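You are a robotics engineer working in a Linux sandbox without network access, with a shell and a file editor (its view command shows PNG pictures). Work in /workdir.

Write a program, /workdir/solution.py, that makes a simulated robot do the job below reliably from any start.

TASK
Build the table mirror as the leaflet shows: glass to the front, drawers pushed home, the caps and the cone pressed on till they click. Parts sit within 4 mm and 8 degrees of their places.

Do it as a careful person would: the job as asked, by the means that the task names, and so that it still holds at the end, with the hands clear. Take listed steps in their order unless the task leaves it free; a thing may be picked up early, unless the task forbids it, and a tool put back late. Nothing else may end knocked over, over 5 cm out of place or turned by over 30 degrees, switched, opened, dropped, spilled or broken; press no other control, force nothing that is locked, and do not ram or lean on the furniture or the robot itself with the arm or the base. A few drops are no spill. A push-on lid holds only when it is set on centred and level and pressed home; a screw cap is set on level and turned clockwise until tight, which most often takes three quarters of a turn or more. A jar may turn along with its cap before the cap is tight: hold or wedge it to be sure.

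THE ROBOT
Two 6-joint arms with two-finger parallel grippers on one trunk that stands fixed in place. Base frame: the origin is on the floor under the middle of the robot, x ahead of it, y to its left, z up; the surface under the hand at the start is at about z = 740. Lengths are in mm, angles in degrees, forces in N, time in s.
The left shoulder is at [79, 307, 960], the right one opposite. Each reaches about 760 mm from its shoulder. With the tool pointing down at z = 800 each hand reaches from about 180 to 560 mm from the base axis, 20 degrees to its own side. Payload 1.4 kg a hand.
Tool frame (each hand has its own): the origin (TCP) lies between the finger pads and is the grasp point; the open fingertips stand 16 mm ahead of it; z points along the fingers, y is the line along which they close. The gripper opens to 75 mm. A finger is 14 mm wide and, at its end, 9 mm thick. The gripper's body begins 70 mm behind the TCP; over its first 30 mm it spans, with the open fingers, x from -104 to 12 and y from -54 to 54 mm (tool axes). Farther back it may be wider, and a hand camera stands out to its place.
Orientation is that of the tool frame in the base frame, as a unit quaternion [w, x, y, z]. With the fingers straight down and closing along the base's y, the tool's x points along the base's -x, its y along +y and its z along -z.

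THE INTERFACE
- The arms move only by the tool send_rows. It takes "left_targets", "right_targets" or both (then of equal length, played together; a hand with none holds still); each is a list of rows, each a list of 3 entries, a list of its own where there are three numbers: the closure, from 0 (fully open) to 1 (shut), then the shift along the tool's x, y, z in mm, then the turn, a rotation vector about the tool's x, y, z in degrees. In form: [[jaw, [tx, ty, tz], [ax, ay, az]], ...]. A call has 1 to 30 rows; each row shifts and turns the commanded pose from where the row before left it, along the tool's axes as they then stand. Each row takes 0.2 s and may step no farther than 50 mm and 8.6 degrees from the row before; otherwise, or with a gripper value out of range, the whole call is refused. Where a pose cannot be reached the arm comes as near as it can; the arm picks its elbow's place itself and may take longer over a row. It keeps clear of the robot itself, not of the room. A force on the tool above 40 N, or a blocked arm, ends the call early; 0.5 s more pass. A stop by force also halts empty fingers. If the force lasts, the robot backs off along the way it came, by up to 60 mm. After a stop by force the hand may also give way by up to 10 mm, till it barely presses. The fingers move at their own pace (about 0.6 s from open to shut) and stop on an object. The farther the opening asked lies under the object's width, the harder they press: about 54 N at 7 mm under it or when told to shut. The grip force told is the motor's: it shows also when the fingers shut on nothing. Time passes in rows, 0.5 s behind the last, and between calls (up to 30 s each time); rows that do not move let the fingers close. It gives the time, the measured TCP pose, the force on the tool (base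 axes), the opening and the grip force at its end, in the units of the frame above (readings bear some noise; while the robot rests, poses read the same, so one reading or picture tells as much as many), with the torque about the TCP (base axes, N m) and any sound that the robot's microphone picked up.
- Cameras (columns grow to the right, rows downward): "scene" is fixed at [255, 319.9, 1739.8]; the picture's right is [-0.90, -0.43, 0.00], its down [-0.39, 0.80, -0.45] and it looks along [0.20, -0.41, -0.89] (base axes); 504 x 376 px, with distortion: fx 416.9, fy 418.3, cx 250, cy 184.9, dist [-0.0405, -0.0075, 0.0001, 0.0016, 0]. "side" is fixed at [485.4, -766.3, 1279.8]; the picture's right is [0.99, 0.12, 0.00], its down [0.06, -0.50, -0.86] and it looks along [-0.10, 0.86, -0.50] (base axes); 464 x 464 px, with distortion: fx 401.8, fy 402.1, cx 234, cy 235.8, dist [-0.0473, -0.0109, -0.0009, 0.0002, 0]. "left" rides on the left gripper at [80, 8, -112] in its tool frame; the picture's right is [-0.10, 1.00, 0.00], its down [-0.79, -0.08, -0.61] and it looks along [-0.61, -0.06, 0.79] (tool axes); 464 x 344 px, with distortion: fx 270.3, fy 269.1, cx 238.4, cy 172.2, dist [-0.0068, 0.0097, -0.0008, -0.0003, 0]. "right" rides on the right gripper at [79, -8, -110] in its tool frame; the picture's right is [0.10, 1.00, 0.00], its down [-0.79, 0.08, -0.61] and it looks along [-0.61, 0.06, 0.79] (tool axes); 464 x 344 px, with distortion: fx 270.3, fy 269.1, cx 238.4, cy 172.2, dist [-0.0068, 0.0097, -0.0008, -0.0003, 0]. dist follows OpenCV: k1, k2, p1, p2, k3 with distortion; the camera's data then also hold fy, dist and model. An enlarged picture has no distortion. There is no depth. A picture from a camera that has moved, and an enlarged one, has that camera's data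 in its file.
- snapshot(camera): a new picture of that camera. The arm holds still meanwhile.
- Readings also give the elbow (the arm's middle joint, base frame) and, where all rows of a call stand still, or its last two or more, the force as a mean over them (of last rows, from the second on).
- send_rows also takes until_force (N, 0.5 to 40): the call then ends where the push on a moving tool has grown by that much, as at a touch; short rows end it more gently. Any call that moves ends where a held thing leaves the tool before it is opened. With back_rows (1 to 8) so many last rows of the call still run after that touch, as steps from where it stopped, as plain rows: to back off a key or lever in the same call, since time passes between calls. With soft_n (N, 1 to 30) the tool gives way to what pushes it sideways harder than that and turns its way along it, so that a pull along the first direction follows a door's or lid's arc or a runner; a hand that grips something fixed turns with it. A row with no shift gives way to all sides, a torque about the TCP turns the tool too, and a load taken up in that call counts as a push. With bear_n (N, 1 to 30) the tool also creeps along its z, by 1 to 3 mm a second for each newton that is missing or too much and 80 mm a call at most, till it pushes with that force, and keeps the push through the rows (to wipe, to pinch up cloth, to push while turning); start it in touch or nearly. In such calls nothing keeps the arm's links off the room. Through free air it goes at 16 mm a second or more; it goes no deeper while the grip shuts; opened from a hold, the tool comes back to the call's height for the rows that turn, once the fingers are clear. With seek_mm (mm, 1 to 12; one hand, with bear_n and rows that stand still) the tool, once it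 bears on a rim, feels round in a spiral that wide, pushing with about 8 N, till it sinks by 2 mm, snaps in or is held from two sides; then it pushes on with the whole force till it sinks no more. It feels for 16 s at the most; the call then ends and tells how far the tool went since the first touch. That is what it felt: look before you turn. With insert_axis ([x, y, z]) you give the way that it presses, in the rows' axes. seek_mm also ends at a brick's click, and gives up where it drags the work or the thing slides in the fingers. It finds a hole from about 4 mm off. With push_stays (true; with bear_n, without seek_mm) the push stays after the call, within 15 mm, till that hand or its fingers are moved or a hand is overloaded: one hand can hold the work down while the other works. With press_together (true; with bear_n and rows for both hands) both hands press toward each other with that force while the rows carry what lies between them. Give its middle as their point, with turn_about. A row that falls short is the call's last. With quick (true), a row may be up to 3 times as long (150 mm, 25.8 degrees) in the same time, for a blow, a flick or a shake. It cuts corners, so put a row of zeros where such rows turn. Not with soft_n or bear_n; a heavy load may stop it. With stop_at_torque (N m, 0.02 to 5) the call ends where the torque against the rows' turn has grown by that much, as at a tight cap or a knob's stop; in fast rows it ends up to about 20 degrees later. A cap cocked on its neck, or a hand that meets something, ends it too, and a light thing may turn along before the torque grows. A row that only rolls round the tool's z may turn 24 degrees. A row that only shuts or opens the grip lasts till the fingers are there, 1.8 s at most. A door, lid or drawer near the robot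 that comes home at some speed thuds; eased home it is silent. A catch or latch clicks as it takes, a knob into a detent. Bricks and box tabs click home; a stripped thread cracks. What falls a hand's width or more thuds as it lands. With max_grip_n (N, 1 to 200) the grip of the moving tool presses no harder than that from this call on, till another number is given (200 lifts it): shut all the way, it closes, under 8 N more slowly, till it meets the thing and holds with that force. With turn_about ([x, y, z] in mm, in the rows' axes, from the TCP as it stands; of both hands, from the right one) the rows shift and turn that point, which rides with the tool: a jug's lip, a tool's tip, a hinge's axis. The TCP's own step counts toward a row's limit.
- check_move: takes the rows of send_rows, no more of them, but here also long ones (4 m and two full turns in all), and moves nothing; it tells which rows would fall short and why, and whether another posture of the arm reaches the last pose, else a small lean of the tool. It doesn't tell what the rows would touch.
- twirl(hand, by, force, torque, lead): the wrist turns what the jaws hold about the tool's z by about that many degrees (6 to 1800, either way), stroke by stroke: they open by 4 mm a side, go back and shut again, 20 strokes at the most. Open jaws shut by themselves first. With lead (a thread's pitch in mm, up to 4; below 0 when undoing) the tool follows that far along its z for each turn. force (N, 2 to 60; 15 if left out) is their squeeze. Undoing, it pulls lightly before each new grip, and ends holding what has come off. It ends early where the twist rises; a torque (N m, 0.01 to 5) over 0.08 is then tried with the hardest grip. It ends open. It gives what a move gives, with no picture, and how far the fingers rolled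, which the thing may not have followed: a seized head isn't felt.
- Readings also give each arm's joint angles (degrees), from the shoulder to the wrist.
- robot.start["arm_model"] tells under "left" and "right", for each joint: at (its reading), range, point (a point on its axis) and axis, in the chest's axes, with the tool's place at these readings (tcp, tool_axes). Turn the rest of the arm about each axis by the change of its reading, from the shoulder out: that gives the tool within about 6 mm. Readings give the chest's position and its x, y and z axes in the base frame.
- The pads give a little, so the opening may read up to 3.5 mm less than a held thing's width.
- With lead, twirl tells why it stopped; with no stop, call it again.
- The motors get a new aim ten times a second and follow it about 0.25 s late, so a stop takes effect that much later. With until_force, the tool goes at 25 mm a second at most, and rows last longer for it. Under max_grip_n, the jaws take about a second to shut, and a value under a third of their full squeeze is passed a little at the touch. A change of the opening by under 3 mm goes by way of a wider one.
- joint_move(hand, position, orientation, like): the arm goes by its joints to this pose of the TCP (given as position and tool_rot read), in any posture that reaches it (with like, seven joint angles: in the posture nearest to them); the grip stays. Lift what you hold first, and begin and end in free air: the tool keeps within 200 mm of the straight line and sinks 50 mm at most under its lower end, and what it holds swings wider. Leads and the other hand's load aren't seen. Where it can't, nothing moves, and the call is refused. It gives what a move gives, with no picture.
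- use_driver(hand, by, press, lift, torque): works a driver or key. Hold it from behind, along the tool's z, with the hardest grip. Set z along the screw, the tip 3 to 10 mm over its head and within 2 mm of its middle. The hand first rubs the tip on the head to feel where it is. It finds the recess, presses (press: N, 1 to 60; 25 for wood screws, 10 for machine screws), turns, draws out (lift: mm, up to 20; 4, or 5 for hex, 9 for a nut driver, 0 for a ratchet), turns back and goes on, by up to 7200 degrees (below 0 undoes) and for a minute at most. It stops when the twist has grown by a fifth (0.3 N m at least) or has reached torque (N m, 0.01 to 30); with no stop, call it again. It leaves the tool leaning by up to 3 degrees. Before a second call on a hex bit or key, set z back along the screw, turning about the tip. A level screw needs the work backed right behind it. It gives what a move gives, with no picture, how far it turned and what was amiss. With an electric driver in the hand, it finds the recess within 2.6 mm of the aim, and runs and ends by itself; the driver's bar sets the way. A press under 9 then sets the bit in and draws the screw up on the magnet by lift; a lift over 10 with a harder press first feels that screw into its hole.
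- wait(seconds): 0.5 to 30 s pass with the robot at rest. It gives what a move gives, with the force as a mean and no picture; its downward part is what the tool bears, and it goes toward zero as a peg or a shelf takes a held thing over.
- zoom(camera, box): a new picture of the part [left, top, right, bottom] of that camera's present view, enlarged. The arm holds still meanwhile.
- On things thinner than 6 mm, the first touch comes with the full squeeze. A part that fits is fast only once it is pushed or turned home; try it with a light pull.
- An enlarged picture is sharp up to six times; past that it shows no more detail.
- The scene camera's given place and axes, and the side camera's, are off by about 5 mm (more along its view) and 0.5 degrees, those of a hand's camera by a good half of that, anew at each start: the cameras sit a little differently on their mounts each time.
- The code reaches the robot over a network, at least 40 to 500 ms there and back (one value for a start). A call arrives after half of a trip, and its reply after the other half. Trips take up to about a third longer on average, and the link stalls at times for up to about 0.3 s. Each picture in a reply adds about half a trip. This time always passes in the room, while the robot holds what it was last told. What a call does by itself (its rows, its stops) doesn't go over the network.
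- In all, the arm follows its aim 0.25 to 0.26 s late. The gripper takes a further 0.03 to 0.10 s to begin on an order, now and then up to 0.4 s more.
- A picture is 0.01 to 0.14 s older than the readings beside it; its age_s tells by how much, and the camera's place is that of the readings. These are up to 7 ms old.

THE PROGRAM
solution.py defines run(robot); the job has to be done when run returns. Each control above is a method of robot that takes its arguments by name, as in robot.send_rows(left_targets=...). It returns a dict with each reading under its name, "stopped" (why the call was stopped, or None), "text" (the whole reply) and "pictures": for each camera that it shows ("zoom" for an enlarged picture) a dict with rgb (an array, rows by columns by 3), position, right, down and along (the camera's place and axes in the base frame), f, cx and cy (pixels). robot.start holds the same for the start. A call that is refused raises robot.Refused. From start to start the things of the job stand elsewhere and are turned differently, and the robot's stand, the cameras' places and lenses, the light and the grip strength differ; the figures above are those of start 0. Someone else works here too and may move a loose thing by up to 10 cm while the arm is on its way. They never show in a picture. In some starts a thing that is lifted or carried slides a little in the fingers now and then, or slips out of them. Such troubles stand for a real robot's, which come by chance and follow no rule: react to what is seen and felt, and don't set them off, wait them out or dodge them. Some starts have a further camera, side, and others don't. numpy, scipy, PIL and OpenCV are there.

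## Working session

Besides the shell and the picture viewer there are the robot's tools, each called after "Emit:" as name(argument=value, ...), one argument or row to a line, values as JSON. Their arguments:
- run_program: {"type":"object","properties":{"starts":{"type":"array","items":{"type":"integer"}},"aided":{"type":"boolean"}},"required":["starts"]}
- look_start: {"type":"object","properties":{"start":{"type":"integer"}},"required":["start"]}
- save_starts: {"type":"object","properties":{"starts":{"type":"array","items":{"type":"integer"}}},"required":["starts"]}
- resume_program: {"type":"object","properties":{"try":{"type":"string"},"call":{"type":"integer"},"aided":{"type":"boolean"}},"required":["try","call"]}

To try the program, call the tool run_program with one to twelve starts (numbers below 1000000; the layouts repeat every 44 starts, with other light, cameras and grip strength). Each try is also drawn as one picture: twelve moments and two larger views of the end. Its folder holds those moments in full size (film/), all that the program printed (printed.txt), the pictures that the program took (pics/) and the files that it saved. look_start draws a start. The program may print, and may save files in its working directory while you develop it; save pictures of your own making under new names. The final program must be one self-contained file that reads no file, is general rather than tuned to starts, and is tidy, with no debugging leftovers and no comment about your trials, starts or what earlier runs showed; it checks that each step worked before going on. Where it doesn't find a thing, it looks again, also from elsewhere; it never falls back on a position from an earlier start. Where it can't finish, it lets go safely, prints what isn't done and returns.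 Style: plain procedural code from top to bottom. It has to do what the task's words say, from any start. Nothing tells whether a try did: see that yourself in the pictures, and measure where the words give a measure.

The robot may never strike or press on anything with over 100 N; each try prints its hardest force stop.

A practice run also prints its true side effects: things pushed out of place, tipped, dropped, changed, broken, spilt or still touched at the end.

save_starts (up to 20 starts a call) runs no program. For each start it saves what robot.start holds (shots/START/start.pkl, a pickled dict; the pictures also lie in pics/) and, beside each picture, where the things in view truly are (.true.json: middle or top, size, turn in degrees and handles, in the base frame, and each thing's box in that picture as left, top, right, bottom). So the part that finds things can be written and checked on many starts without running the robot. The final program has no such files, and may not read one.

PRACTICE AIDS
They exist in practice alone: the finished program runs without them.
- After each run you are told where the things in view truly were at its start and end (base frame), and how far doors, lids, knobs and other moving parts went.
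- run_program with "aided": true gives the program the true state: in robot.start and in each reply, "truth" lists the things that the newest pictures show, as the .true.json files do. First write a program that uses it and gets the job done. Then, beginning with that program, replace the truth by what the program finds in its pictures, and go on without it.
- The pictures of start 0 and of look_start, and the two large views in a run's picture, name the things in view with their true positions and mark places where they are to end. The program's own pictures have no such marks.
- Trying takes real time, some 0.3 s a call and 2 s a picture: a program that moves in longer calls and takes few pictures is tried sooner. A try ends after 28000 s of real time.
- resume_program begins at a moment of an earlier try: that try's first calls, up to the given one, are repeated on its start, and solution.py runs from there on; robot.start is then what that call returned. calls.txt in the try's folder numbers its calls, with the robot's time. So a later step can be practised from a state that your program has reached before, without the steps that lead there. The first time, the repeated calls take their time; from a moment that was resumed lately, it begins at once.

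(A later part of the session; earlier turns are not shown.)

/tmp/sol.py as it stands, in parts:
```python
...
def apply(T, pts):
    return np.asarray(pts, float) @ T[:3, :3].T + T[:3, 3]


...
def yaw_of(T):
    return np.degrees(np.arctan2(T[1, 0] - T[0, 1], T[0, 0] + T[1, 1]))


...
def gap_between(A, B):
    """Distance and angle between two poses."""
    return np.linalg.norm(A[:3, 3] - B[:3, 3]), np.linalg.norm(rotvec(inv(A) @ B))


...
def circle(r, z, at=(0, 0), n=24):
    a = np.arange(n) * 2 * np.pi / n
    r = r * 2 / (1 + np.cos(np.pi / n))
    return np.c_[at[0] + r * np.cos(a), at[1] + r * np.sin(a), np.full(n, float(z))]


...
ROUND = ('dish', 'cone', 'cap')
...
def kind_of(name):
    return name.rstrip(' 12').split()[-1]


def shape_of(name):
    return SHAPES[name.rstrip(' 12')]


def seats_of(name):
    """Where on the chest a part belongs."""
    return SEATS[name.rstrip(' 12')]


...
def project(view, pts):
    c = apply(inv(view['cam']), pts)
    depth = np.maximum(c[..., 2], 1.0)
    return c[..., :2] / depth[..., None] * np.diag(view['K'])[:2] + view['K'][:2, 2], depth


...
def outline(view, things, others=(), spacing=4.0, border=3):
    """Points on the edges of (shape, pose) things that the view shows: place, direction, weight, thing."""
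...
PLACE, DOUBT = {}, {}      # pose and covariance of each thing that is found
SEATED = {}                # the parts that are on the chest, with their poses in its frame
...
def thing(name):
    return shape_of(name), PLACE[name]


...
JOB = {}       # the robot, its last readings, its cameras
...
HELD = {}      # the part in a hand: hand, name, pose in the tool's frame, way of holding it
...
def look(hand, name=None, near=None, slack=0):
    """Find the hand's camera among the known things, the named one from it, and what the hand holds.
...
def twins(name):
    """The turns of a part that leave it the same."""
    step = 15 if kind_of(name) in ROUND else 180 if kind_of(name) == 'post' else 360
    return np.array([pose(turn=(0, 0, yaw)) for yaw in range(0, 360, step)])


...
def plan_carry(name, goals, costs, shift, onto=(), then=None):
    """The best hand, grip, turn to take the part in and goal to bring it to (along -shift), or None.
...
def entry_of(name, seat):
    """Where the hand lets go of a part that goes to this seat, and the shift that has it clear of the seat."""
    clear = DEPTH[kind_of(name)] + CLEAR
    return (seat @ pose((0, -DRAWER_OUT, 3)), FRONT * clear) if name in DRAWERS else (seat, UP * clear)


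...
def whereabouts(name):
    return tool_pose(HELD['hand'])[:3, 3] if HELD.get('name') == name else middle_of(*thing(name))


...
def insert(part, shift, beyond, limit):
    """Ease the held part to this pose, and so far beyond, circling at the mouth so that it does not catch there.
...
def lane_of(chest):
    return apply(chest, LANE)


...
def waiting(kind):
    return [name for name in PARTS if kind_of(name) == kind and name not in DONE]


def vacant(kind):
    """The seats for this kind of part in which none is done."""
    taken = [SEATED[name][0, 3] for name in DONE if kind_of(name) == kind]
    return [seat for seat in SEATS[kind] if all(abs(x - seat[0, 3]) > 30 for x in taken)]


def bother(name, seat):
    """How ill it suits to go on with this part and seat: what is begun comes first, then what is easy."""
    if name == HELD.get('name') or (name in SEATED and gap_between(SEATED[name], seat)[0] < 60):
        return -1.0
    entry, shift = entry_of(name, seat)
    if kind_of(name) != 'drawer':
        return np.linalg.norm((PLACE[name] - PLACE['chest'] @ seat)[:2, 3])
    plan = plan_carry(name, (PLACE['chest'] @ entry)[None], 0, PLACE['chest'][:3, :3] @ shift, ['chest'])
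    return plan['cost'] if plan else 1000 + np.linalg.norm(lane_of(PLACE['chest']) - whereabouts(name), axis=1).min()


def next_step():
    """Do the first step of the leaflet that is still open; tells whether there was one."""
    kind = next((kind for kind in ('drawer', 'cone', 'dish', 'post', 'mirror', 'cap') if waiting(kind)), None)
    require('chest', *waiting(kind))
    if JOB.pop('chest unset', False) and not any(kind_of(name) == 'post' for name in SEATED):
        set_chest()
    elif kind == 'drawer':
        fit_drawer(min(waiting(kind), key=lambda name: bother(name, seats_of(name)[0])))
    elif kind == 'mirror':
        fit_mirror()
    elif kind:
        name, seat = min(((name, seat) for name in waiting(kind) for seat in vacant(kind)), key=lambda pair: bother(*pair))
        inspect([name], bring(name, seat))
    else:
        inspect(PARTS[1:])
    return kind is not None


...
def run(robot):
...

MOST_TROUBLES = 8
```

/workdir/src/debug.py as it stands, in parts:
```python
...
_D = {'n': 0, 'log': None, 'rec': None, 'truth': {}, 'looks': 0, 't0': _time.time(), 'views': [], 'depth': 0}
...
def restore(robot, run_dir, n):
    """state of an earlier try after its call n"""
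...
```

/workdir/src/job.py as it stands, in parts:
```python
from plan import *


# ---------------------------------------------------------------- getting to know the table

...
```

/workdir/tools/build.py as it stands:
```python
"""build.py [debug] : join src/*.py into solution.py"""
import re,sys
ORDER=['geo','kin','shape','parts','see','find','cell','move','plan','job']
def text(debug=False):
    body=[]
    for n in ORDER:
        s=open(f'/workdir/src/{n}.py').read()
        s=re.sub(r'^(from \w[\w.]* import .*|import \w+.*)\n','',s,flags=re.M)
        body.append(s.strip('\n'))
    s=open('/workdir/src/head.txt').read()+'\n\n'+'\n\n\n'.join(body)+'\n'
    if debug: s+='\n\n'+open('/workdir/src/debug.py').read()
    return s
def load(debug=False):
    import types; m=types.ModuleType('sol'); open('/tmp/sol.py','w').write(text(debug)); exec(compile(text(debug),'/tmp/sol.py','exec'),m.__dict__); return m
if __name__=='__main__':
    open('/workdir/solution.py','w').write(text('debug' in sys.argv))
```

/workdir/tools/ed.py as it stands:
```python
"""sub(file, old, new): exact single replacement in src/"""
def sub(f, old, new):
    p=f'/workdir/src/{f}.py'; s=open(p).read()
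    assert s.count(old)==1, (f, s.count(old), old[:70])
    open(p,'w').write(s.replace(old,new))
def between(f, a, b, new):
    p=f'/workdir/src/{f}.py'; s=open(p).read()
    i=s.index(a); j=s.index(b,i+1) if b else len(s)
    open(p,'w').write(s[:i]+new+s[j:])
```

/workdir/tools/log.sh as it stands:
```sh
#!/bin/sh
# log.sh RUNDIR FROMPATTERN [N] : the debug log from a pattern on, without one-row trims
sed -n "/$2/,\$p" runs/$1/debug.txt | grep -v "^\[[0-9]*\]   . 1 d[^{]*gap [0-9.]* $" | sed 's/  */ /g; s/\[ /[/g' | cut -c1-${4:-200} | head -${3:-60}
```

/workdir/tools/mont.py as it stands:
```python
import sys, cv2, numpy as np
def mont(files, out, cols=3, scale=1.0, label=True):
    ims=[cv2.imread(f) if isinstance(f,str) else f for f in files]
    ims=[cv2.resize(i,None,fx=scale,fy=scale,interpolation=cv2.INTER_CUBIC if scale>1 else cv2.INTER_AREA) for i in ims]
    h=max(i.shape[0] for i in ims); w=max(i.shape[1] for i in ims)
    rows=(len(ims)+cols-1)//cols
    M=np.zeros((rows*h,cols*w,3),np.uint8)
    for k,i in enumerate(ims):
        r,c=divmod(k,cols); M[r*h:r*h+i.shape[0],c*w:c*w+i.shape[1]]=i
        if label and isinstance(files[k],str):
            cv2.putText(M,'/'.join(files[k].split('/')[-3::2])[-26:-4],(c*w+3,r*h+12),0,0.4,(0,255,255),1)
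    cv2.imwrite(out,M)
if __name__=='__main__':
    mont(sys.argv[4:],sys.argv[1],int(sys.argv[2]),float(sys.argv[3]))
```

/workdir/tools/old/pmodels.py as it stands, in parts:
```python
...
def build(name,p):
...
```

```bash
cd /workdir && cat > /tmp/p.py <<'EOF'
import sys; sys.path.insert(0,'/workdir/tools')
import t_plan as t, traceback, numpy as np
np.set_printoptions(precision=0,suppress=True,linewidth=200)
m=t.m
b=m.bring
def bring(name,seat):
    if 'post' in name:
        print('chest',m.PLACE['chest'][:2,3],round(m.yaw_of(m.PLACE['chest'])),'stand',m.PLACE['stand'][:2,3],'chosen',name,seat[0,3])
        for n in m.waiting('post'):
            for s in m.vacant('post'):
                e,sh=m.entry_of(n,s); g=m.PLACE['chest']@e@m.twins(n)
                p=m.plan_carry(n,g,np.zeros(2),sh,['chest'])
                print('  ',n,m.PLACE[n][:2,3],s[0,3],p and (p['hand'],p['way']['pitch'],round(p['cost'],1)))
        if m.JOB['troubles']: sys.exit()
    return b(name,seat)
m.bring=bring
m.run(int(sys.argv[1]))
EOF
for s in 4 10 13; do OMP_NUM_THREADS=1 python3 /tmp/p.py $s; done
```

```text
chest [440.  40.] -146 stand [ 482. -161.] chosen post 1 74.0
   post 1 [ 436. -122.] -74.0 ('left', 36, np.float64(0.6))
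   post 1 [ 436. -122.] 74.0 ('right', 24, np.float64(0.0))
   post 2 [ 437. -202.] -74.0 ('right', 36, np.float64(0.6))
   post 2 [ 437. -202.] 74.0 ('right', 24, np.float64(0.0))
chest [440.  40.] -146 stand [ 482. -161.] chosen post 2 -74.0
   post 2 [ 437. -202.] -74.0 None
chest [440.  40.] -146 stand [ 482. -161.] chosen post 2 -74.0
   post 2 [ 437. -202.] -74.0 None
chest [449.  54.] -140 stand [ 540. -145.] chosen post 1 74.0
   post 1 [ 495. -105.] -74.0 ('left', 48, np.float64(1.3))
   post 1 [ 495. -105.] 74.0 ('right', 24, np.float64(0.0))
   post 2 [ 495. -185.] -74.0 ('right', 36, np.float64(0.6))
   post 2 [ 495. -185.] 74.0 ('right', 24, np.float64(0.0))
chest [449.  54.] -140 stand [ 540. -145.] chosen post 2 -74.0
   post 2 [ 495. -185.] -74.0 None
chest [449.  54.] -140 stand [ 540. -145.] chosen post 2 -74.0
   post 2 [ 495. -185.] -74.0 None
chest [423.  76.] -122 stand [ 422. -182.] chosen post 1 74.0
   post 1 [ 378. -141.] -74.0 ('left', 24, np.float64(0.0))
   post 1 [ 378. -141.] 74.0 ('right', 24, np.float64(0.0))
   post 2 [ 375. -221.] -74.0 ('right', 36, np.float64(0.9))
   post 2 [ 375. -221.] 74.0 ('right', 24, np.float64(0.0))
chest [423.  76.] -122 stand [ 422. -182.] chosen post 2 -74.0
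   post 2 [ 375. -221.] -74.0 None
chest [423.  76.] -122 stand [ 422. -182.] chosen post 2 -74.0
   post 2 [ 375. -221.] -74.0 None
```

```bash
cd /workdir && python3 - <<'EOF'
import sys; sys.path.insert(0,'tools')
from ed import sub, between
between('job', 'def bother(', 'def next_step(', '''def bother(name, seat):
    """How ill it suits to go on with this part and seat.

    What is begun comes first, then what is easy; but the farther socket comes before the nearer, whose post would bar the way.
    """
    if name == HELD.get('name') or (name in SEATED and gap_between(SEATED[name], seat)[0] < 60):
        return -1000.0 - np.linalg.norm(apply(PLACE['chest'], seat[:3, 3]) - PLACE['board'] @ STAND_SPOT) / 10
    if kind_of(name) in ROUND:
        return np.linalg.norm((PLACE[name] - PLACE['chest'] @ seat)[:2, 3])
    entry, shift = entry_of(name, seat)
    plan = plan_carry(name, PLACE['chest'] @ entry @ twins(name), 0, PLACE['chest'][:3, :3] @ shift, ['chest'])
    cost = plan['cost'] if plan else 100 + np.linalg.norm(lane_of(PLACE['chest']) - whereabouts(name), axis=1).min()
    return cost - (kind_of(name) == 'post') * np.linalg.norm(apply(PLACE['chest'], seat[:3, 3]) - whereabouts(name)) / 10


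''')
sub('job','''        return -1000.0 - np.linalg.norm(apply(PLACE['chest'], seat[:3, 3]) - PLACE['board'] @ STAND_SPOT) / 10
''','''        return -1000.0
''')
sub('job','''np.linalg.norm(apply(PLACE['chest'], seat[:3, 3]) - whereabouts(name)) / 10''','''np.linalg.norm(apply(PLACE['chest'], seat[:3, 3]) - PLACE.get('stand', seat)[:3, 3]) / 10''')
sub('job','''


MOST_TROUBLES = 8''','')
sub('job','''from plan import *

''','''from plan import *

MOST_TROUBLES = 8
''')
EOF
OMP_NUM_THREADS=1 python3 tools/t_plan.py 4 10 13 16; python3 tools/build.py debug; ls hook.py
```

```text
4 purp:Lp24c1 /l0 gree:Lp18c1 /l0 pink:Lp30c2 /l0 cone:Rp12c0 dish:Lp30c1 post:Lp36c1 post:Rp24c0 mirr:Rp30l0c0 cap :Rp12c1 cap :Lp22c1 [The mirror is built.] 21s n312
10 dish:Rp30c2 > ches:Lp-12c13 >@(449,54,-140) purp:Lp30c0 /l0 pink:Lp30c2 /l0 gree:Lp15c3 > gree:Lp12c3 /l0 cone:Rp12c0 dish:Lp22c3 post:Rp36c1 post:Rp24c0 mirr:Rp45l5c1 cap :Rp37c1 cap :Lp22c0 [The mirror is built.] 34s n387
13 dish:Lp12c1 > ches:Rp12c15 >@(423,76,-122) purp:Lp-6c5 /l-45 gree:Lp-6c5 /l-45 pink:Lp15c17 > pink:Rp12c7 /r0 cone:Rp12c0 dish:Lp12c0 post:Lp24c0 post:Rp24c0 mirr:Rp30l0c0 cap :Rp12c0 cap :Lp22c0 [The mirror is built.] 25s n378
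16 ches:Rp12c12 >@(373,63,-90) pink:Lp6c4 /l0 purp:Lp15c13 > purp:Lp0c8 /l0 gree:Lp-12c7 > gree:Lp6c5 /l0 cone:Rp-12c4 dish:Rp30c3 post:Lp24c0 post:Rp24c0 mirr:Rp30l0c0 cap :Rp-12c1 cap :Lp-5c1 [Trouble: the left hand has no free way] [The mirror is built.] 32s n383ls: cannot access 'hook.py': No such file or directory
```

Emit:
run_program(
  starts=[0,5],
  aided=true,
)

```text
start 0: the program ran to its end; ended at 400 s after 235 calls; force stops 0; side effects: none; picture: runs/018_start0/film.png
truly, at the start (base frame, mm): cream drawer chest middle [517.0, -57.0, 785.0], turned -89.0 degrees; green mini drawer middle [396.0, 186.0, 765.0], turned -89.0 degrees; pink mini drawer middle [543.0, 189.0, 765.0], turned -89.0 degrees; purple mini drawer middle [397.0, 96.0, 765.0], turned -89.0 degrees; gold mirror post middle [485.0, -232.0, 805.0], turned -89.0 degrees; gold mirror post middle [486.0, -312.0, 805.0], turned -89.0 degrees; round pink mirror middle [576.0, -271.0, 812.0], turned -89.0 degrees; blue earring dish middle [373.0, -65.0, 756.0], turned 11.0 degrees; white post cap middle [369.0, -204.0, 759.0], turned -6.0 degrees; white post cap middle [386.0, -269.0, 759.0], turned -89.0 degrees; yellow ring cone middle [387.0, -329.0, 773.0], turned -89.0 degrees; wooden parts stand middle [531.0, -272.0, 781.0], turned -89.0 degrees; white washing basket middle [575.0, 390.0, 785.0], turned 180.0 degrees; lilac t-shirt middle [598.0, 398.0, 788.0]; green felt board middle [472.0, -68.0, 744.0], turned -89.0 degrees; folded lilac t-shirt middle [519.0, -584.0, 769.0], turned -89.0 degrees
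truly, at the end (base frame, mm): cream drawer chest middle [449.0, -96.0, 785.0], turned -129.0 degrees; green mini drawer middle [448.0, -13.0, 777.0], turned -128.0 degrees; pink mini drawer middle [543.0, 189.0, 765.0], turned -89.0 degrees; purple mini drawer middle [400.0, -139.0, 777.0], turned -128.0 degrees; gold mirror post middle [485.0, -232.0, 805.0], turned -89.0 degrees; gold mirror post middle [486.0, -312.0, 805.0], turned -89.0 degrees; round pink mirror middle [576.0, -271.0, 812.0], turned -89.0 degrees; blue earring dish middle [498.0, 116.0, 756.0], turned -79.0 degrees; white post cap middle [369.0, -204.0, 759.0], turned -6.0 degrees; white post cap middle [386.0, -269.0, 759.0], turned -89.0 degrees; yellow ring cone middle [387.0, -329.0, 773.0], turned -89.0 degrees
Trouble: the purple drawer is not seen where it was
Trouble: the green drawer is not seen in its bay
Trouble: the chest cannot be brought to its place
Trouble: the chest cannot be brought to its place
Trouble: the chest cannot be brought to its place
Trouble: the chest cannot be brought to its place
Trouble: the chest cannot be brought to its place
Trouble: the chest cannot be brought to its place
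Not done: mirror, post 1, post 2, green drawer, pink drawer, dish, cone, cap 1, cap 2

start 5: the program ran to its end; ended at 852 s after 492 calls; force stops 0; side effects: none; picture: runs/018_start5/film.png
truly, at the start (base frame, mm): cream drawer chest middle [430.0, 37.0, 785.0], turned -91.0 degrees; green mini drawer middle [318.0, 284.0, 765.0], turned -91.0 degrees; pink mini drawer middle [465.0, 281.0, 765.0], turned -91.0 degrees; purple mini drawer middle [316.0, 194.0, 765.0], turned -91.0 degrees; gold mirror post middle [392.0, -138.0, 805.0], turned -91.0 degrees; gold mirror post middle [390.0, -218.0, 805.0], turned -91.0 degrees; round pink mirror middle [481.0, -179.0, 812.0], turned -91.0 degrees; blue earring dish middle [311.0, 86.0, 756.0], turned 53.0 degrees; white post cap middle [292.0, -111.0, 759.0], turned -91.0 degrees; white post cap middle [291.0, -171.0, 759.0], turned -91.0 degrees; yellow ring cone middle [273.0, -230.0, 773.0], turned 17.0 degrees; green felt board middle [385.0, 28.0, 744.0], turned -91.0 degrees; wooden parts stand middle [436.0, -179.0, 781.0], turned -91.0 degrees; table mirror leaflet middle [665.0, -53.0, 873.0], turned -92.0 degrees; folded lilac t-shirt middle [419.0, -484.0, 769.0], turned -89.0 degrees; folded lilac t-shirt middle [436.0, -479.0, 749.0], turned -91.0 degrees
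truly, at the end (base frame, mm): cream drawer chest middle [478.0, 39.0, 785.0], turned -94.0 degrees; green mini drawer middle [318.0, 284.0, 765.0], turned -91.0 degrees; pink mini drawer middle [466.0, 40.0, 777.0], turned -95.0 degrees; purple mini drawer middle [287.0, 177.0, 765.0], turned -151.0 degrees; gold mirror post middle [392.0, -138.0, 805.0], turned -91.0 degrees; gold mirror post middle [391.0, -218.0, 805.0], turned -91.0 degrees; round pink mirror middle [481.0, -179.0, 812.0], turned -91.0 degrees; blue earring dish middle [450.0, 206.0, 756.0], turned 140.0 degrees; white post cap middle [293.0, -111.0, 759.0], turned -91.0 degrees; white post cap middle [292.0, -171.0, 759.0], turned -91.0 degrees; yellow ring cone middle [273.0, -230.0, 773.0], turned 17.0 degrees; folded lilac t-shirt middle [419.0, -484.0, 769.0], turned -89.0 degrees; folded lilac t-shirt middle [436.0, -479.0, 749.0], turned -91.0 degrees; white washing basket middle [475.0, 490.0, 785.0], turned -180.0 degrees; wooden parts stand middle [436.0, -179.0, 781.0], turned -91.0 degrees; lilac t-shirt middle [497.0, 498.0, 788.0]
Trouble: the place for the pink drawer is not where it was
Trouble: the place for the pink drawer is not where it was
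Trouble: the place for the pink drawer is not where it was
Trouble: not well seated: pink drawer
Trouble: the purple drawer does not go into its seat
Trouble: the purple drawer does not go into its seat
Trouble: the chest cannot be brought to its place
Trouble: the chest cannot be brought to its place
Not done: mirror, post 1, post 2, green drawer, purple drawer, dish, cone, cap 1, cap 2
```

```bash
cd /workdir && sh tools/log.sh 018_start0 "NEXT_STEP" 400 170 | grep -v "^\[[0-9]*\] [lr] [0-9]* d" | head -120
```

```text
[32] NEXT_STEP t=70
[32] SET_CHEST t=70
[32] TAKE dish left pitch 12 w 44.2 cost 1.6 t=74
[36] LOOK l dish found fix [-1. 2.3 -3.4] m 875/1024 0.79(0.94,0.77,82)
[36] dish moved [0.6 -0.1 0. 0. -0.2 -0. ] inchest [6.4 -144.2 0.6] r[0.2 0.4 89.3] err [0.5 0.1 -0.2] ttilt 0
[38] LOOK l dish found fix [-1.3 -0.6 -0.1] m 466/544 0.75(0.93,0.72,98)
[38] dish moved [0.3 -0. -0. 0. 0. -0. ] inchest [6.5 -143.9 0.6] r[0.2 0.4 89.3] err [0.5 0.3 -0.2] ttilt 0
[41] PUT_DOWN t=96
[41] LINE_UP t=96
[43] LOOK l None found fix [-0.4 -0.8 1.4] m 398/500 0.56(0.80,0.58,86) 0.57(0.81,0.58,84)
[43] held dish slid [-1.3 -0.2 -0.5 -0. 0.1 0. ] inchest [-167.4 -17.5 88.4] r[0.3 0.2 0.6] err [0.5 -0.1 -0.6] ttilt 1
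[46] LOOK l None found fix [-0.5 -0.2 0.5] m 535/626 0.76(0.89,0.79,324) 0.76(0.89,0.79,321)
[46] held dish slid [-0.1 -0.1 -0.4 -0.3 -0.5 0. ] inchest [-168.1 -13.5 27.7] r[0. -0.2 -0.2] err [1. 0.3 -0.3] ttilt 0
[47] lag [1.9 1.4 -1. ]
[47] LET_GO t=115
[52] LOOK l dish found fix [-0.1 -0.5 -0.1] m 911/1061 0.83(0.96,0.82,84)
[52] dish moved MUCH [-1.1 2.5 -0.2 -0.4 0.1 0. ] inchest [-173.1 -16.6 0.8] r[-0.5 -0.2 0.1] err [0.3 0.5 -0.2] ttilt 0
[52] TAKE chest right pitch 24 w 22.4 cost 4.5 t=123
[56] LOOK r chest found fix [1.2 -2.3 -1.8] m 793/980 0.73(0.75,0.96,266)
[56] chest moved [-0.6 -1. 0.3 0.3 0.5 -0. ] est [519.1 -57.5 785.6] y-89.3 t0.2 true [517.0, -57.0, 785.0] y-89.0 t0
[58] LOOK r chest found fix [-0.5 1.5 -0.2] m 432/548 0.81(0.83,0.97,243)
[58] chest moved [0.6 -0.5 -0.1 0.2 -0.2 -0.3] est [519.7 -57.9 785.5] y-89.5 t0.2 true [517.0, -57.0, 785.0] y-89.0 t0
[62] PUT_DOWN t=148
[62] LINE_UP t=148
[64] LOOK r None found fix [-1.1 -1.7 -0.3] m 216/265 0.76(0.80,0.92,221) 0.76(0.81,0.92,221)
[64] held chest slid [0.1 -0. 0.1 0.1 -0.2 -0.1] est [447. -100.3 866.6] y-128.9 t0.6 true [445.0, -101.0, 866.0] y-128.0 t1
[67] LOOK r None found fix [-0.1 -0.4 0.8] m 446/556 0.78(0.83,0.91,552) 0.78(0.83,0.91,552)
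[67] held chest slid [-0.1 0.1 -0.1 0. -0.2 -0.1] est [451.5 -96. 812.3] y-129.3 t0.5 true [449.0, -96.0, 812.0] y-129.0 t1
[68] lag [-0.7 0.5 -1. ]
[68] LET_GO t=167
[73] LOOK r chest found fix [-0.1 0.5 -0.1] m 1094/1396 0.73(0.74,0.97,258)
[73] chest moved [-0.3 1. 0.4 0.4 0.3 0.2] est [450.9 -96. 785.7] y-129.0 t0.4 true [449.0, -96.0, 785.0] y-129.0 t0
[73] NEXT_STEP t=177
[73] BRING purple drawer t=178
[73] TAKE purple drawer left pitch 30 w 58 cost 0.1 t=178
[76] LOOK l purple drawer gone fix [-0.3 0.6 0.9] m 531/817 0.03(0.08,0.02,154)
[76] TROUBLE the purple drawer is not seen where it was
[76] RECOVER t=188
[78] SURVEY t=191
[84] STOCK missing [] chest est [451.2 -95.8 785.8] y-128.9 t0.2 true [449.0, -96.0, 785.0] y-129.0 t0
[84] NEXT_STEP t=201
[84] SET_CHEST t=201
[84] NEXT_STEP t=205
[84] BRING purple drawer t=205
[84] TAKE purple drawer left pitch 24 w 58 cost 0.7 t=205
[87] LOOK l purple drawer found fix [1.4 1.7 -1.5] m 1009/1266 0.67(0.75,0.86,159)
[87] purple drawer moved [0.1 -0.4 0.3 -0. -0.3 0.1] inchest [-31.8 -155.6 -1.3] r[0.4 0.1 50.8] err [0.2 -0.6 -0.4] ttilt 0
[89] LOOK l purple drawer found fix [-0.8 -0.7 0.1] m 531/649 0.63(0.72,0.83,196)
[89] purple drawer moved [0.2 -0.1 -0.4 -0.2 0.8 0.1] inchest [-31.6 -155.5 -1.1] r[-0.4 -0.3 50.8] err [0.1 -0.4 -0.9] ttilt 0
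[92] LINE_UP t=228
[95] LOOK l chest found fix [0.1 1. -0.9] m 347/447 0.69(0.70,0.97,136) 0.71(0.81,0.81,614) 0.71(0.82,0.81,614)
[95] chest moved [-1.1 -0.8 -0. -0.2 -0.1 0. ] est [450.1 -96.6 785.7] y-128.9 t0.1 true [449.0, -96.0, 785.0] y-129.0 t0
[95] held purple drawer slid [0.6 -0.1 -0.8 -0.1 -0.1 -0. ] inchest [60.8 -155.9 72. ] r[0. 0.7 0.3] err [-1.4 -1.5 0.2] ttilt 1
[98] LOOK l chest found fix [0.8 0.7 -0.4] m 514/648 0.69(0.74,0.92,152) 0.80(0.83,0.95,525) 0.80(0.83,0.95,525)
[98] chest moved [1. -0.1 -0.3 -0. -0.2 0. ] est [451.1 -96.7 785.4] y-128.9 t0.2 true [449.0, -96.0, 785.0] y-129.0 t0
[98] held purple drawer slid [0.2 -0. -0.2 -0.2 -0. 0. ] inchest [64.1 -155.1 17.1] r[-0.3 0.4 -0.3] err [0. -2.5 0.6] ttilt 1
[101] LOOK l chest found fix [-1.3 -1. 0.1] m 535/661 0.69(0.74,0.91,157) 0.81(0.83,0.97,516) 0.81(0.83,0.97,514)
[101] chest moved [0.4 0.2 -0.1 -0. -0. 0.1] est [451.5 -96.5 785.3] y-128.8 t0.2 true [449.0, -96.0, 785.0] y-129.0 t0
[101] held purple drawer slid [0.1 0. -0.1 -0.1 0. -0. ] inchest [67.2 -144.5 15.3] r[0.1 -0.3 -0. ] err [-0.5 -2.2 -0. ] ttilt 1
[104] LOOK l chest found fix [-0. -0.1 0. ] m 529/653 0.71(0.73,0.94,156) 0.80(0.82,0.97,521) 0.80(0.82,0.97,521)
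[104] chest moved [0.1 -0.2 -0.1 -0. 0. -0. ] est [451.6 -96.7 785.2] y-128.8 t0.2 true [449.0, -96.0, 785.0] y-129.0 t0
[104] held purple drawer slid [-0. -0. 0. -0. -0. 0.] inchest [63.5 -145.9 16.4] r[0.1 -0.3 0.2] err [0.1 -2.7 0.2] ttilt 1
[107] LOOK l chest found fix [0.5 0.4 0. ] m 503/632 0.71(0.75,0.92,156) 0.79(0.82,0.96,521) 0.79(0.81,0.96,521)
[107] chest moved [-0.2 -0.4 0. 0. -0. -0. ] est [451.4 -97. 785.2] y-128.9 t0.2 true [449.0, -96.0, 785.0] y-129.0 t0
[107] held purple drawer slid [-0. -0. 0. 0. 0. -0.] inchest [62.8 -145.1 14.2] r[-0.2 0.2 0. ] err [0.1 -2.6 0.8] ttilt 1
[108] lag [0.8 -0.4 0.1]
[109] lag [0.3 0.5 0.3]
[110] lag [0.7 1.3 -0.3]
[111] lag [0.8 4.5 1.2]
[111] WENT_IN purple drawer []
[111] LET_GO t=279
[116] LOOK l chest found fix [0.2 0.3 -0.3] m 1089/1444 0.67(0.73,0.88,446)
[116] chest moved [0.1 0.2 0. 0.1 0.1 0.4] est [451.5 -96.8 785.2] y-128.5 t0.1 true [449.0, -96.0, 785.0] y-129.0 t0
[116] MEASURE purple drawer True 0.71(0.83,0.79,480) off [0.2 -41.3 1. ] inchest [63.9 -91.1 12.7] r[0.7 -0. -0.4] err [-0.3 -1.6 1.1] ttilt 0
[116] PUSH_HOME purple drawer t=289
[119] LOOK l chest found fix [0.1 -0. 0.1] m 816/1003 0.68(0.74,0.87,320)
[119] chest moved [0.3 0.1 -0.2 0.1 -0. 0.3] est [451.8 -96.7 785. ] y-128.2 t0.1 true [449.0, -96.0, 785.0] y-129.0 t0
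[119] MEASURE purple drawer True 0.78(0.85,0.87,299) off [0.2 -41.5 1.2] inchest [63.9 -91.2 12.8] r[0.9 0. -0.4] err [-0. -1.4 1.3] ttilt 0
[123] lag [0.8 1.1 -0.1]
[124] lag [-0.2 1.7 -0.6]
[125] lag [-0.4 3.3 1.4]
[128] LOOK l chest found fix [0.1 0.4 -0.5] m 813/1074 0.69(0.74,0.90,365)
[128] chest moved [-0.3 0.2 -0. 0.1 -0.2 0.3] est [451.6 -96.5 785. ] y-127.9 t0.3 true [449.0, -96.0, 785.0] y-129.0 t0
[128] MEASURE purple drawer True 0.80(0.84,0.93,225) off [0.3 -2.8 0.9] inchest [64.5 -53. 13.5] r[-0.6 -0.1 0.2] err [-0.4 -2.2 0.7] ttilt 0
[131] lag [-1. 3.5 1.6]
[134] LOOK l chest found fix [0. 0. -0.] m 842/1112 0.68(0.74,0.89,374)
[134] chest moved [0.4 -0.3 -0.1 0. -0. 0.1] est [452. -96.8 784.8] y-127.8 t0.4 true [449.0, -96.0, 785.0] y-129.0 t0
[134] MEASURE purple drawer True 0.83(0.90,0.89,228) off [0.4 -2.7 1. ] inchest [64.5 -52.9 13.7] r[-0.8 -0.1 0.1] err [-0.3 -2. 0.8] ttilt 0
[138] lag [0.6 4.7 1.6]
[141] LOOK l chest found fix [0.1 0. -0.1] m 815/1122 0.66(0.72,0.88,375)
[141] chest moved [-0.1 0.1 -0. -0. -0.1 -0. ] est [451.9 -96.7 784.8] y-127.8 t0.4 true [449.0, -96.0, 785.0] y-129.0 t0
[141] MEASURE purple drawer True 0.80(0.89,0.87,222) off [0.4 -2.4 1. ] inchest [64.5 -52.7 13.7] r[-0.8 -0.1 0.1] err [-0.2 -1.8 0.7] ttilt 0
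[145] lag [-0.2 4.5 1.5]
[148] LOOK l chest found fix [-0. -0. -0.1] m 840/1134 0.67(0.73,0.89,378)
[148] chest moved [0.2 0. -0.1 -0. -0. 0. ] est [452. -96.7 784.7] y-127.8 t0.4 true [449.0, -96.0, 785.0] y-129.0 t0
[148] MEASURE purple drawer True 0.85(0.89,0.93,228) off [0.4 -2.3 1. ] inchest [64.5 -52.5 13.7] r[-0.8 -0.1 0.1] err [0.3 -2.4 0.7] ttilt 0
[148] INSPECT left t=341
[150] LOOK l chest found fix [0.1 -0.2 -0.1] m 996/1197 0.72(0.77,0.90,384)
[150] chest moved [-0.2 0.1 0.1 -0.2 -0. -0.2] est [451.9 -96.6 784.8] y-128.0 t0.4 true [449.0, -96.0, 785.0] y-129.0 t0
[150] MEASURE purple drawer True 0.83(0.92,0.86,234) off [0.4 -2.5 1.2] inchest [64.6 -52.7 13.9] r[-0.7 -0.1 0.2] err [0.4 -2.8 1.1] ttilt 0
[153] LOOK l chest found fix [-0.8 -1.5 1.9] m 1205/1535 0.66(0.72,0.89,428)
[153] chest moved [-0.3 0.4 0.2 -0.1 0.2 -0.8] est [451.6 -96.2 785. ] y-128.8 t0.2 true [449.0, -96.0, 785.0] y-129.0 t0
[153] MEASURE purple drawer True 0.62(0.72,0.81,200) off [0.6 -0.9 1. ] inchest [64.9 -51.1 13.6] r[-0.6 -0.1 0.4] err [0.3 -2.2 1.1] ttilt 0
[153] NEXT_STEP t=350
[153] BRING green drawer t=351
[153] TAKE green drawer left pitch 24 w 58 cost 0.7 t=351
[156] LOOK l green drawer found fix [1.2 0. 0.4] m 886/1053 0.63(0.82,0.68,156)
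[156] green drawer moved [0.5 -0.1 0.7 0.1 -0.5 -0. ] inchest [-164.1 -248.1 1.3] r[0.2 0.3 39.6] err [-1.4 -1.1 0.8] ttilt 0
[158] LOOK l green drawer found fix [-0.1 -0.3 0.5] m 428/533 0.41(0.67,0.45,196)
[158] green drawer moved [-0.4 0.8 -0.5 0.1 0.9 1.1] inchest [-163.7 -248.7 1.4] r[-0.7 0.1 40.8] err [-1.8 -1.9 0.3] ttilt 0
[161] LINE_UP t=368
[164] LOOK l chest found fix [-0.3 1.4 -1.2] m 405/498 0.59(0.75,0.70,148) 0.58(0.82,0.59,607) 0.58(0.81,0.60,613)
[164] chest moved [-0.4 -0.5 0.1 -0. 0.1 -0.2] est [451.2 -96.7 785.1] y-129.0 t0.2 true [449.0, -96.0, 785.0] y-129.0 t0
[164] held green drawer slid [-0. -0.1 -0.7 0.3 0. 0.3] inchest [-66.2 -155.2 71.3] r[-0. 0.2 0.3] err [-0.9 -1.8 0.9] ttilt 1
[167] LOOK l chest found fix [0. 0.3 -0. ] m 628/844 0.64(0.73,0.81,199) 0.48(0.79,0.43,519) 0.72(0.72,0.99,277)
[167] chest moved [-0. 0.4 0.1 -0.1 -0.1 0.2] est [451.1 -96.3 785.3] y-128.8 t0.3 true [449.0, -96.0, 785.0] y-129.0 t0
[167] held green drawer slid [-0.1 0. 0.1 0. -0.1 0. ] inchest [-63.3 -154. 13.8] r[-0.5 0.2 -0.5] err [-0.5 -0.7 -0.2] ttilt 0
[170] LOOK l chest found fix [-1. -1.1 -0.3] m 665/867 0.63(0.77,0.74,227) 0.51(0.79,0.49,510) 0.79(0.79,0.99,247)
[170] chest moved [0.1 0.6 0.1 0. 0. 0.1] est [451.3 -95.7 785.4] y-128.7 t0.3 true [449.0, -96.0, 785.0] y-129.0 t0
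[170] held green drawer slid [0. 0. -0. -0. 0. 0.] inchest [-62.7 -145. 15.7] r[0.1 -0.1 -0.4] err [-0.3 -1.2 0.1] ttilt 1
```

View /workdir/runs/018_start0/film.png

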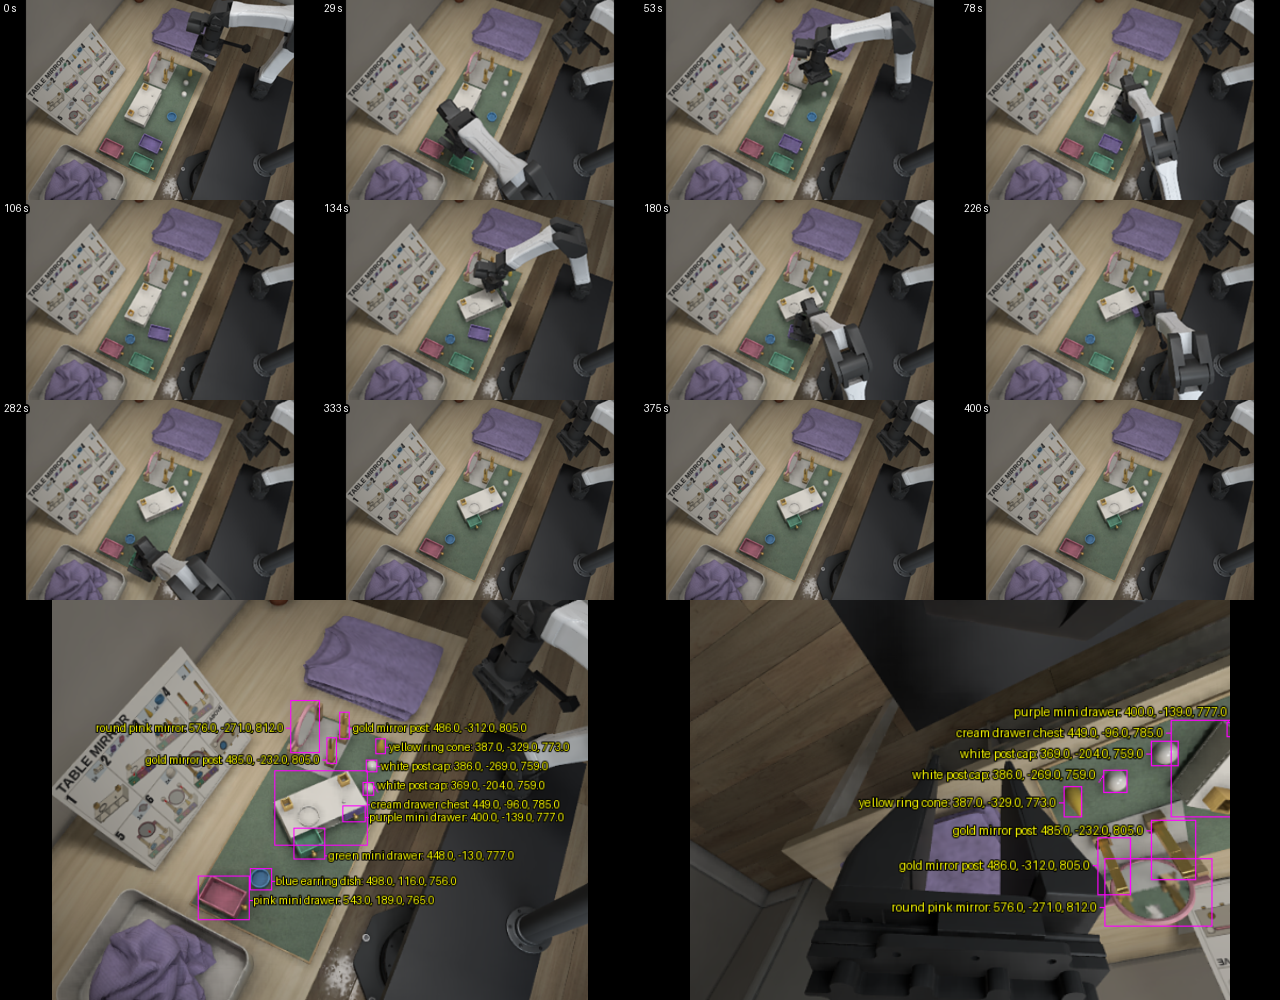

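```bash
cd /workdir && sh tools/log.sh 018_start0 "^\[17[3-9]\] LOOK" 400 170 | grep -v "^\[[0-9]*\] [lr] [0-9]* d" | grep -v "chest moved" | head -32; python3 - <<'EOF'
import json,glob
for t in json.load(open(glob.glob('/workdir/shots/0/pics/*scene*.true.json')[0]))['things']:
    if 'green mini' in t['name'] or 'chest' in t['name']: print(t)
EOF
ls runs/018_start0/dbg | tr '\n' ' '; python3 tools/mont.py v/a.png 1 1.5 runs/018_start0/dbg/0148.jpg runs/018_start0/dbg/0153.jpg
```

```text
[173] LOOK l chest found fix [-0.1 -0.1 0.1] m 653/869 0.61(0.76,0.73,224) 0.48(0.79,0.44,513) 0.78(0.79,0.99,247)
[173] held green drawer slid [0. 0. -0. 0. 0. 0.] inchest [-63.9 -144.8 15.3] r[0. -0.1 -0.4] err [-0.3 -0.6 -0.3] ttilt 1
[174] lag [0.2 1.9 1.4]
[175] lag [0.4 0.7 0.5]
[176] lag [0.3 0.6 0.4]
[177] lag [0. 3.6 0.7]
[177] WENT_IN green drawer []
[177] LET_GO t=415
[182] LOOK l chest found fix [-0.1 0.2 -0.6] m 992/1282 0.63(0.71,0.83,474)
[182] MEASURE green drawer True 0.66(0.83,0.71,480) off [-0.1 -40. 0.3] inchest [-64. -89.9 12.4] r[0.2 -0. 0.2] err [0.2 0. -0.2] ttilt 0
[182] PUSH_HOME green drawer t=424
[185] LOOK l chest found fix [0.9 0.4 0.8] m 602/916 0.55(0.69,0.71,340)
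[185] MEASURE green drawer True 0.29(0.55,0.31,294) NONE
[185] TROUBLE the green drawer is not seen in its bay
[185] RECOVER t=429
[187] SURVEY t=433
[193] STOCK missing [] chest est [451.3 -95.8 786. ] y-128.9 t0.4 true [449.0, -96.0, 785.0] y-129.0 t0
[193] NEXT_STEP t=442
[193] SET_CHEST t=442
[193] TROUBLE the chest cannot be brought to its place
[193] RECOVER t=448
[194] SURVEY t=452
[199] STOCK missing [] chest est [451.3 -95.7 786.1] y-128.9 t0.3 true [449.0, -96.0, 785.0] y-129.0 t0
[199] NEXT_STEP t=458
[199] SET_CHEST t=458
[199] TROUBLE the chest cannot be brought to its place
[199] RECOVER t=463
[200] SURVEY t=470
[205] STOCK missing [] chest est [451.2 -95.6 786.3] y-128.9 t0.3 true [449.0, -96.0, 785.0] y-129.0 t0
[205] NEXT_STEP t=476
[205] SET_CHEST t=476
[205] TROUBLE the chest cannot be brought to its place
{'name': 'cream drawer chest', 'centre': [517.0, -57.0, 785.0], 'size': [196.0, 100.0, 74.0], 'yaw': -89.0, 'tilt': 0, 'foot_top_z': [748.0, 822.0], 'box': [185, 155, 255, 240]}
{'name': 'green mini drawer', 'centre': [396.0, 186.0, 765.0], 'size': [58.0, 105.0, 34.0], 'yaw': -89.0, 'tilt': 0, 'foot_top_z': [748.0, 782.0], 'box': [193, 286, 242, 327]}
0011s.jpg 0015.jpg 0019.jpg 0021.jpg 0026.jpg 0030.jpg 0032.jpg 0036.jpg 0038.jpg 0043.jpg 0046.jpg 0052.jpg 0056.jpg 0058.jpg 0064.jpg 0067.jpg 0073.jpg 0076.jpg 0084s.jpg 0087.jpg 0089.jpg 0095.jpg 0098.jpg 0101.jpg 0104.jpg 0107.jpg 0116.jpg 0119.jpg 0128.jpg 0134.jpg 0141.jpg 0148.jpg 0150.jpg 0153.jpg 0156.jpg 0158.jpg 0164.jpg 0167.jpg 0170.jpg 0173.jpg 0182.jpg 0185.jpg 0193s.jpg 0199s.jpg 0205s.jpg 0211s.jpg 0217s.jpg 0223s.jpg 0229s.jpg 0235s.jpg 
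```

View /workdir/v/a.png

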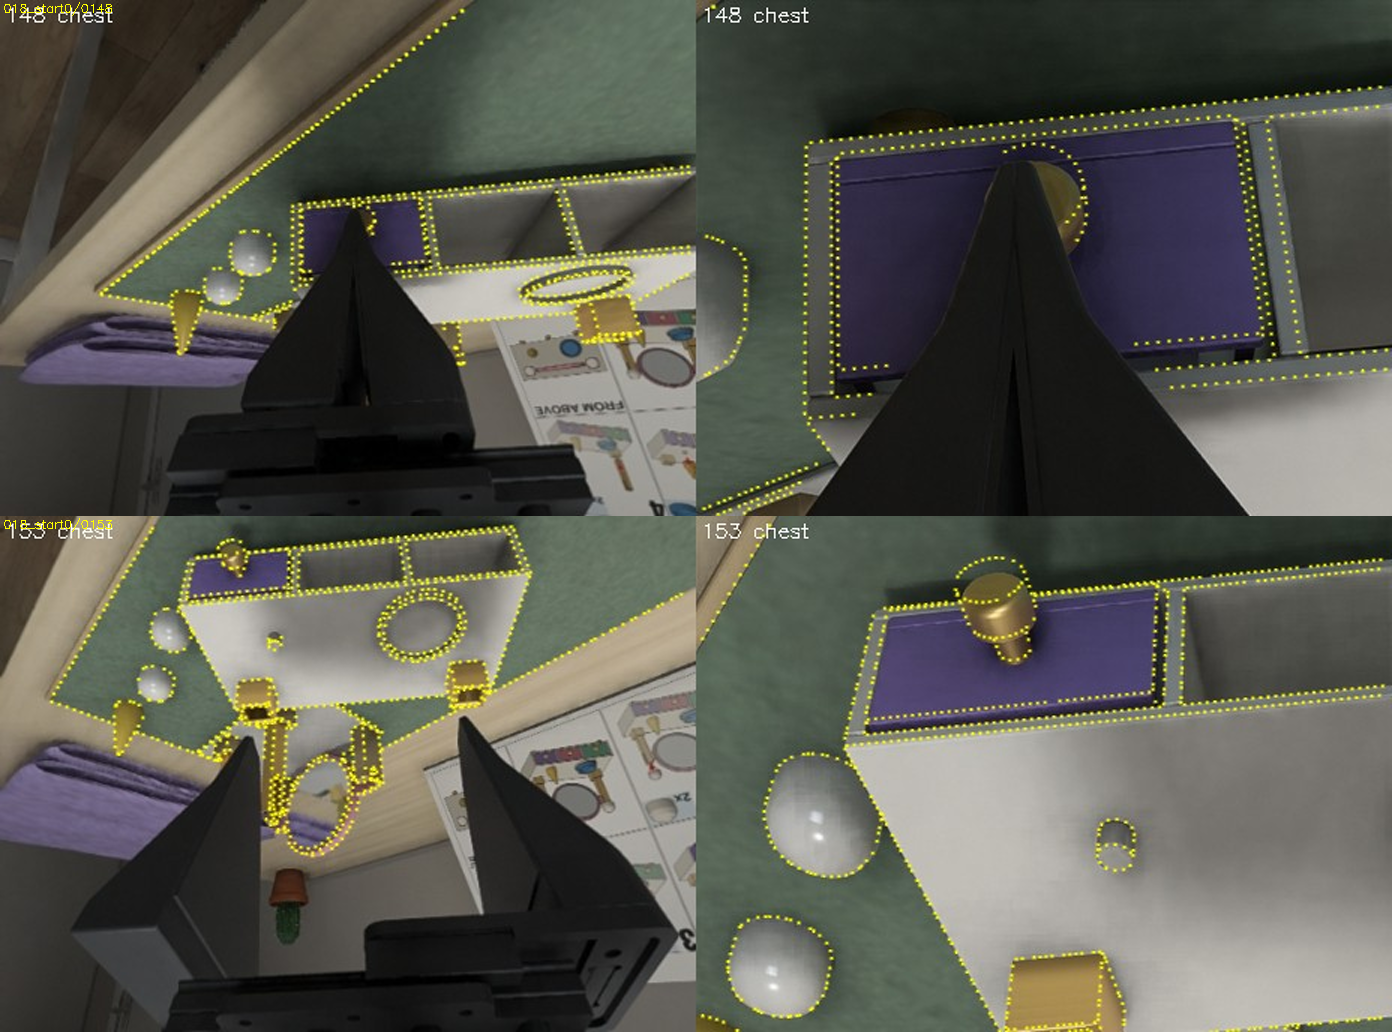

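```bash
cd /workdir && cat tools/replay.py; cat > tools/st.py <<'EOF'
"""at(run, n): module with the state of a run after call n, whose robot replays the recorded replies"""
import sys,os,pickle; sys.path.insert(0,'/workdir/tools')
os.environ['REPLAY']='1'
import build, numpy as np, cv2
from mont import mont
_R={}
def replies(run):
    if run not in _R:
        out=[]
        with open(f'/workdir/runs/{run}/replies.pkl','rb') as f:
            out.append((None,None,pickle.load(f)))
            try:
                while True: out.append(pickle.load(f))
            except EOFError: pass
        _R[run]=out
    return _R[run]
class Robot:
    class Refused(Exception): pass
    def __init__(s,run,n):
        s.R=replies(run); s.n=n
        s.start=next(r[2] for r in s.R[n::-1] if 'left_position' in r[2])
    def __getattr__(s,control):
        def f(**kw):
            s.n+=1; c,k,r=s.R[s.n]
            assert c==control,(s.n,c,control)
            return dict(r,pictures={c:dict(p,rgb=cv2.imdecode(p['rgb'],1)) for c,p in r.get('pictures',{}).items()})
        return f
os.makedirs('/tmp/w',exist_ok=True)
m=build.load(True)
m._say=lambda *a:print(*a)
def at(run,n):
    os.chdir('/tmp/w')
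    m.restore(Robot(run,n),run,n)
    m._D['last']=next((r[2]['truth'] for r in replies(run)[n::-1] if r[2].get('truth')),[])
    return m
def draw(view,things,others=(),scale=2,col=(0,255,255),sp=6,r=10):
    im=cv2.resize(view['rgb'][...,::-1],None,fx=scale,fy=scale,interpolation=cv2.INTER_CUBIC).copy()
    if things:
        for p in m.project(view,m.outline(view,things,others,spacing=sp)[0])[0]:
            q=(p+0.5)*scale-0.5
            cv2.circle(im,(int(q[0]*16),int(q[1]*16)),r,col,-1,cv2.LINE_AA,4)
    return im
EOF
cat > /tmp/a.py <<'EOF'
import sys; sys.path.insert(0,'/workdir/tools')
from st import *
ims=[]
for n in (151,148):
    at('018_start0',n); nm='purple drawer'
    m.SEATED.pop(nm); T=m.PLACE.pop(nm)
    m.look('left','chest',m.apply(T,m.shape_of(nm)['corners']))
    T=m.PLACE['chest']@m.seats_of(nm)[0]
    v=m.JOB['views'][1]
    im=draw(v,[m.thing('chest'),(m.shape_of(nm),T)],m.JOB['screens'],3,sp=7,r=14)
    ims.append(cv2.convertScaleAbs(im[60:560,150:1250],alpha=1.6))
cv2.imwrite('/workdir/v/a.png',np.vstack(ims))
EOF
OMP_NUM_THREADS=1 python3 /tmp/a.py
```

```text
"""replay.py RUN_DIR : run the present sources on the recorded replies (output in /tmp/replay); import and use replay(dir, stop=N) to halt at call N"""
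import sys,os,pickle,cv2; sys.path.insert(0,'/workdir/tools')
import build
class Halt(BaseException): pass
class Fake:
    class Refused(Exception): pass
    def __init__(s,d,stop): s.f=open(d+'/replies.pkl','rb'); s.start=pickle.load(s.f); s.n=0; s.stop=stop
    def __getattr__(s,name):
        def f(**kw):
            if s.n>=s.stop: raise Halt('stop')
            try: c,k,r=pickle.load(s.f)
            except EOFError: raise Halt('end of record')
            s.n+=1
            if c!=name or set(k)!=set(kw): raise Halt(f'diverged at {s.n}: {c} {list(k)} vs {name} {list(kw)}')
            for p in r['pictures'].values(): p['rgb']=cv2.imdecode(p['rgb'],1)
            return r
        return f
def replay(d,stop=10**9,old=False,patch=None):
    d=os.path.abspath(d); os.environ['REPLAY']='1'; os.makedirs('/tmp/replay',exist_ok=True)
    if old:
        import types; m=types.ModuleType('sol'); exec(compile(open(d+'/solution.py').read(),d+'/solution.py','exec'),m.__dict__)
    else: m=build.load(True)
    os.chdir('/tmp/replay'); r=Fake(d,stop)
    if patch: patch(m)
    try: m.run(r)
    except Halt as e: print(e)
    return m,r
if __name__=='__main__': replay(sys.argv[1])
LOOK l chest found fix [-0.8 -0.8  0.5] m 1121/1386 0.68(0.73,0.90,389)
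   chest moved [-0.3  0.3  0.2 -0.1  0.1 -0.7] est [451.6 -96.3 785. ] y-128.7 t0.4 true [449.0, -96.0, 785.0] y-129.0 t0
LOOK l chest found fix [ 0.1 -0.2 -0.2] m 810/965 0.71(0.76,0.91,334)
   chest moved [-0.3  0.3  0.3 -0.3  0.1 -0.7] est [451.7 -96.4 784.9] y-128.5 t0.3 true [449.0, -96.0, 785.0] y-129.0 t0
```

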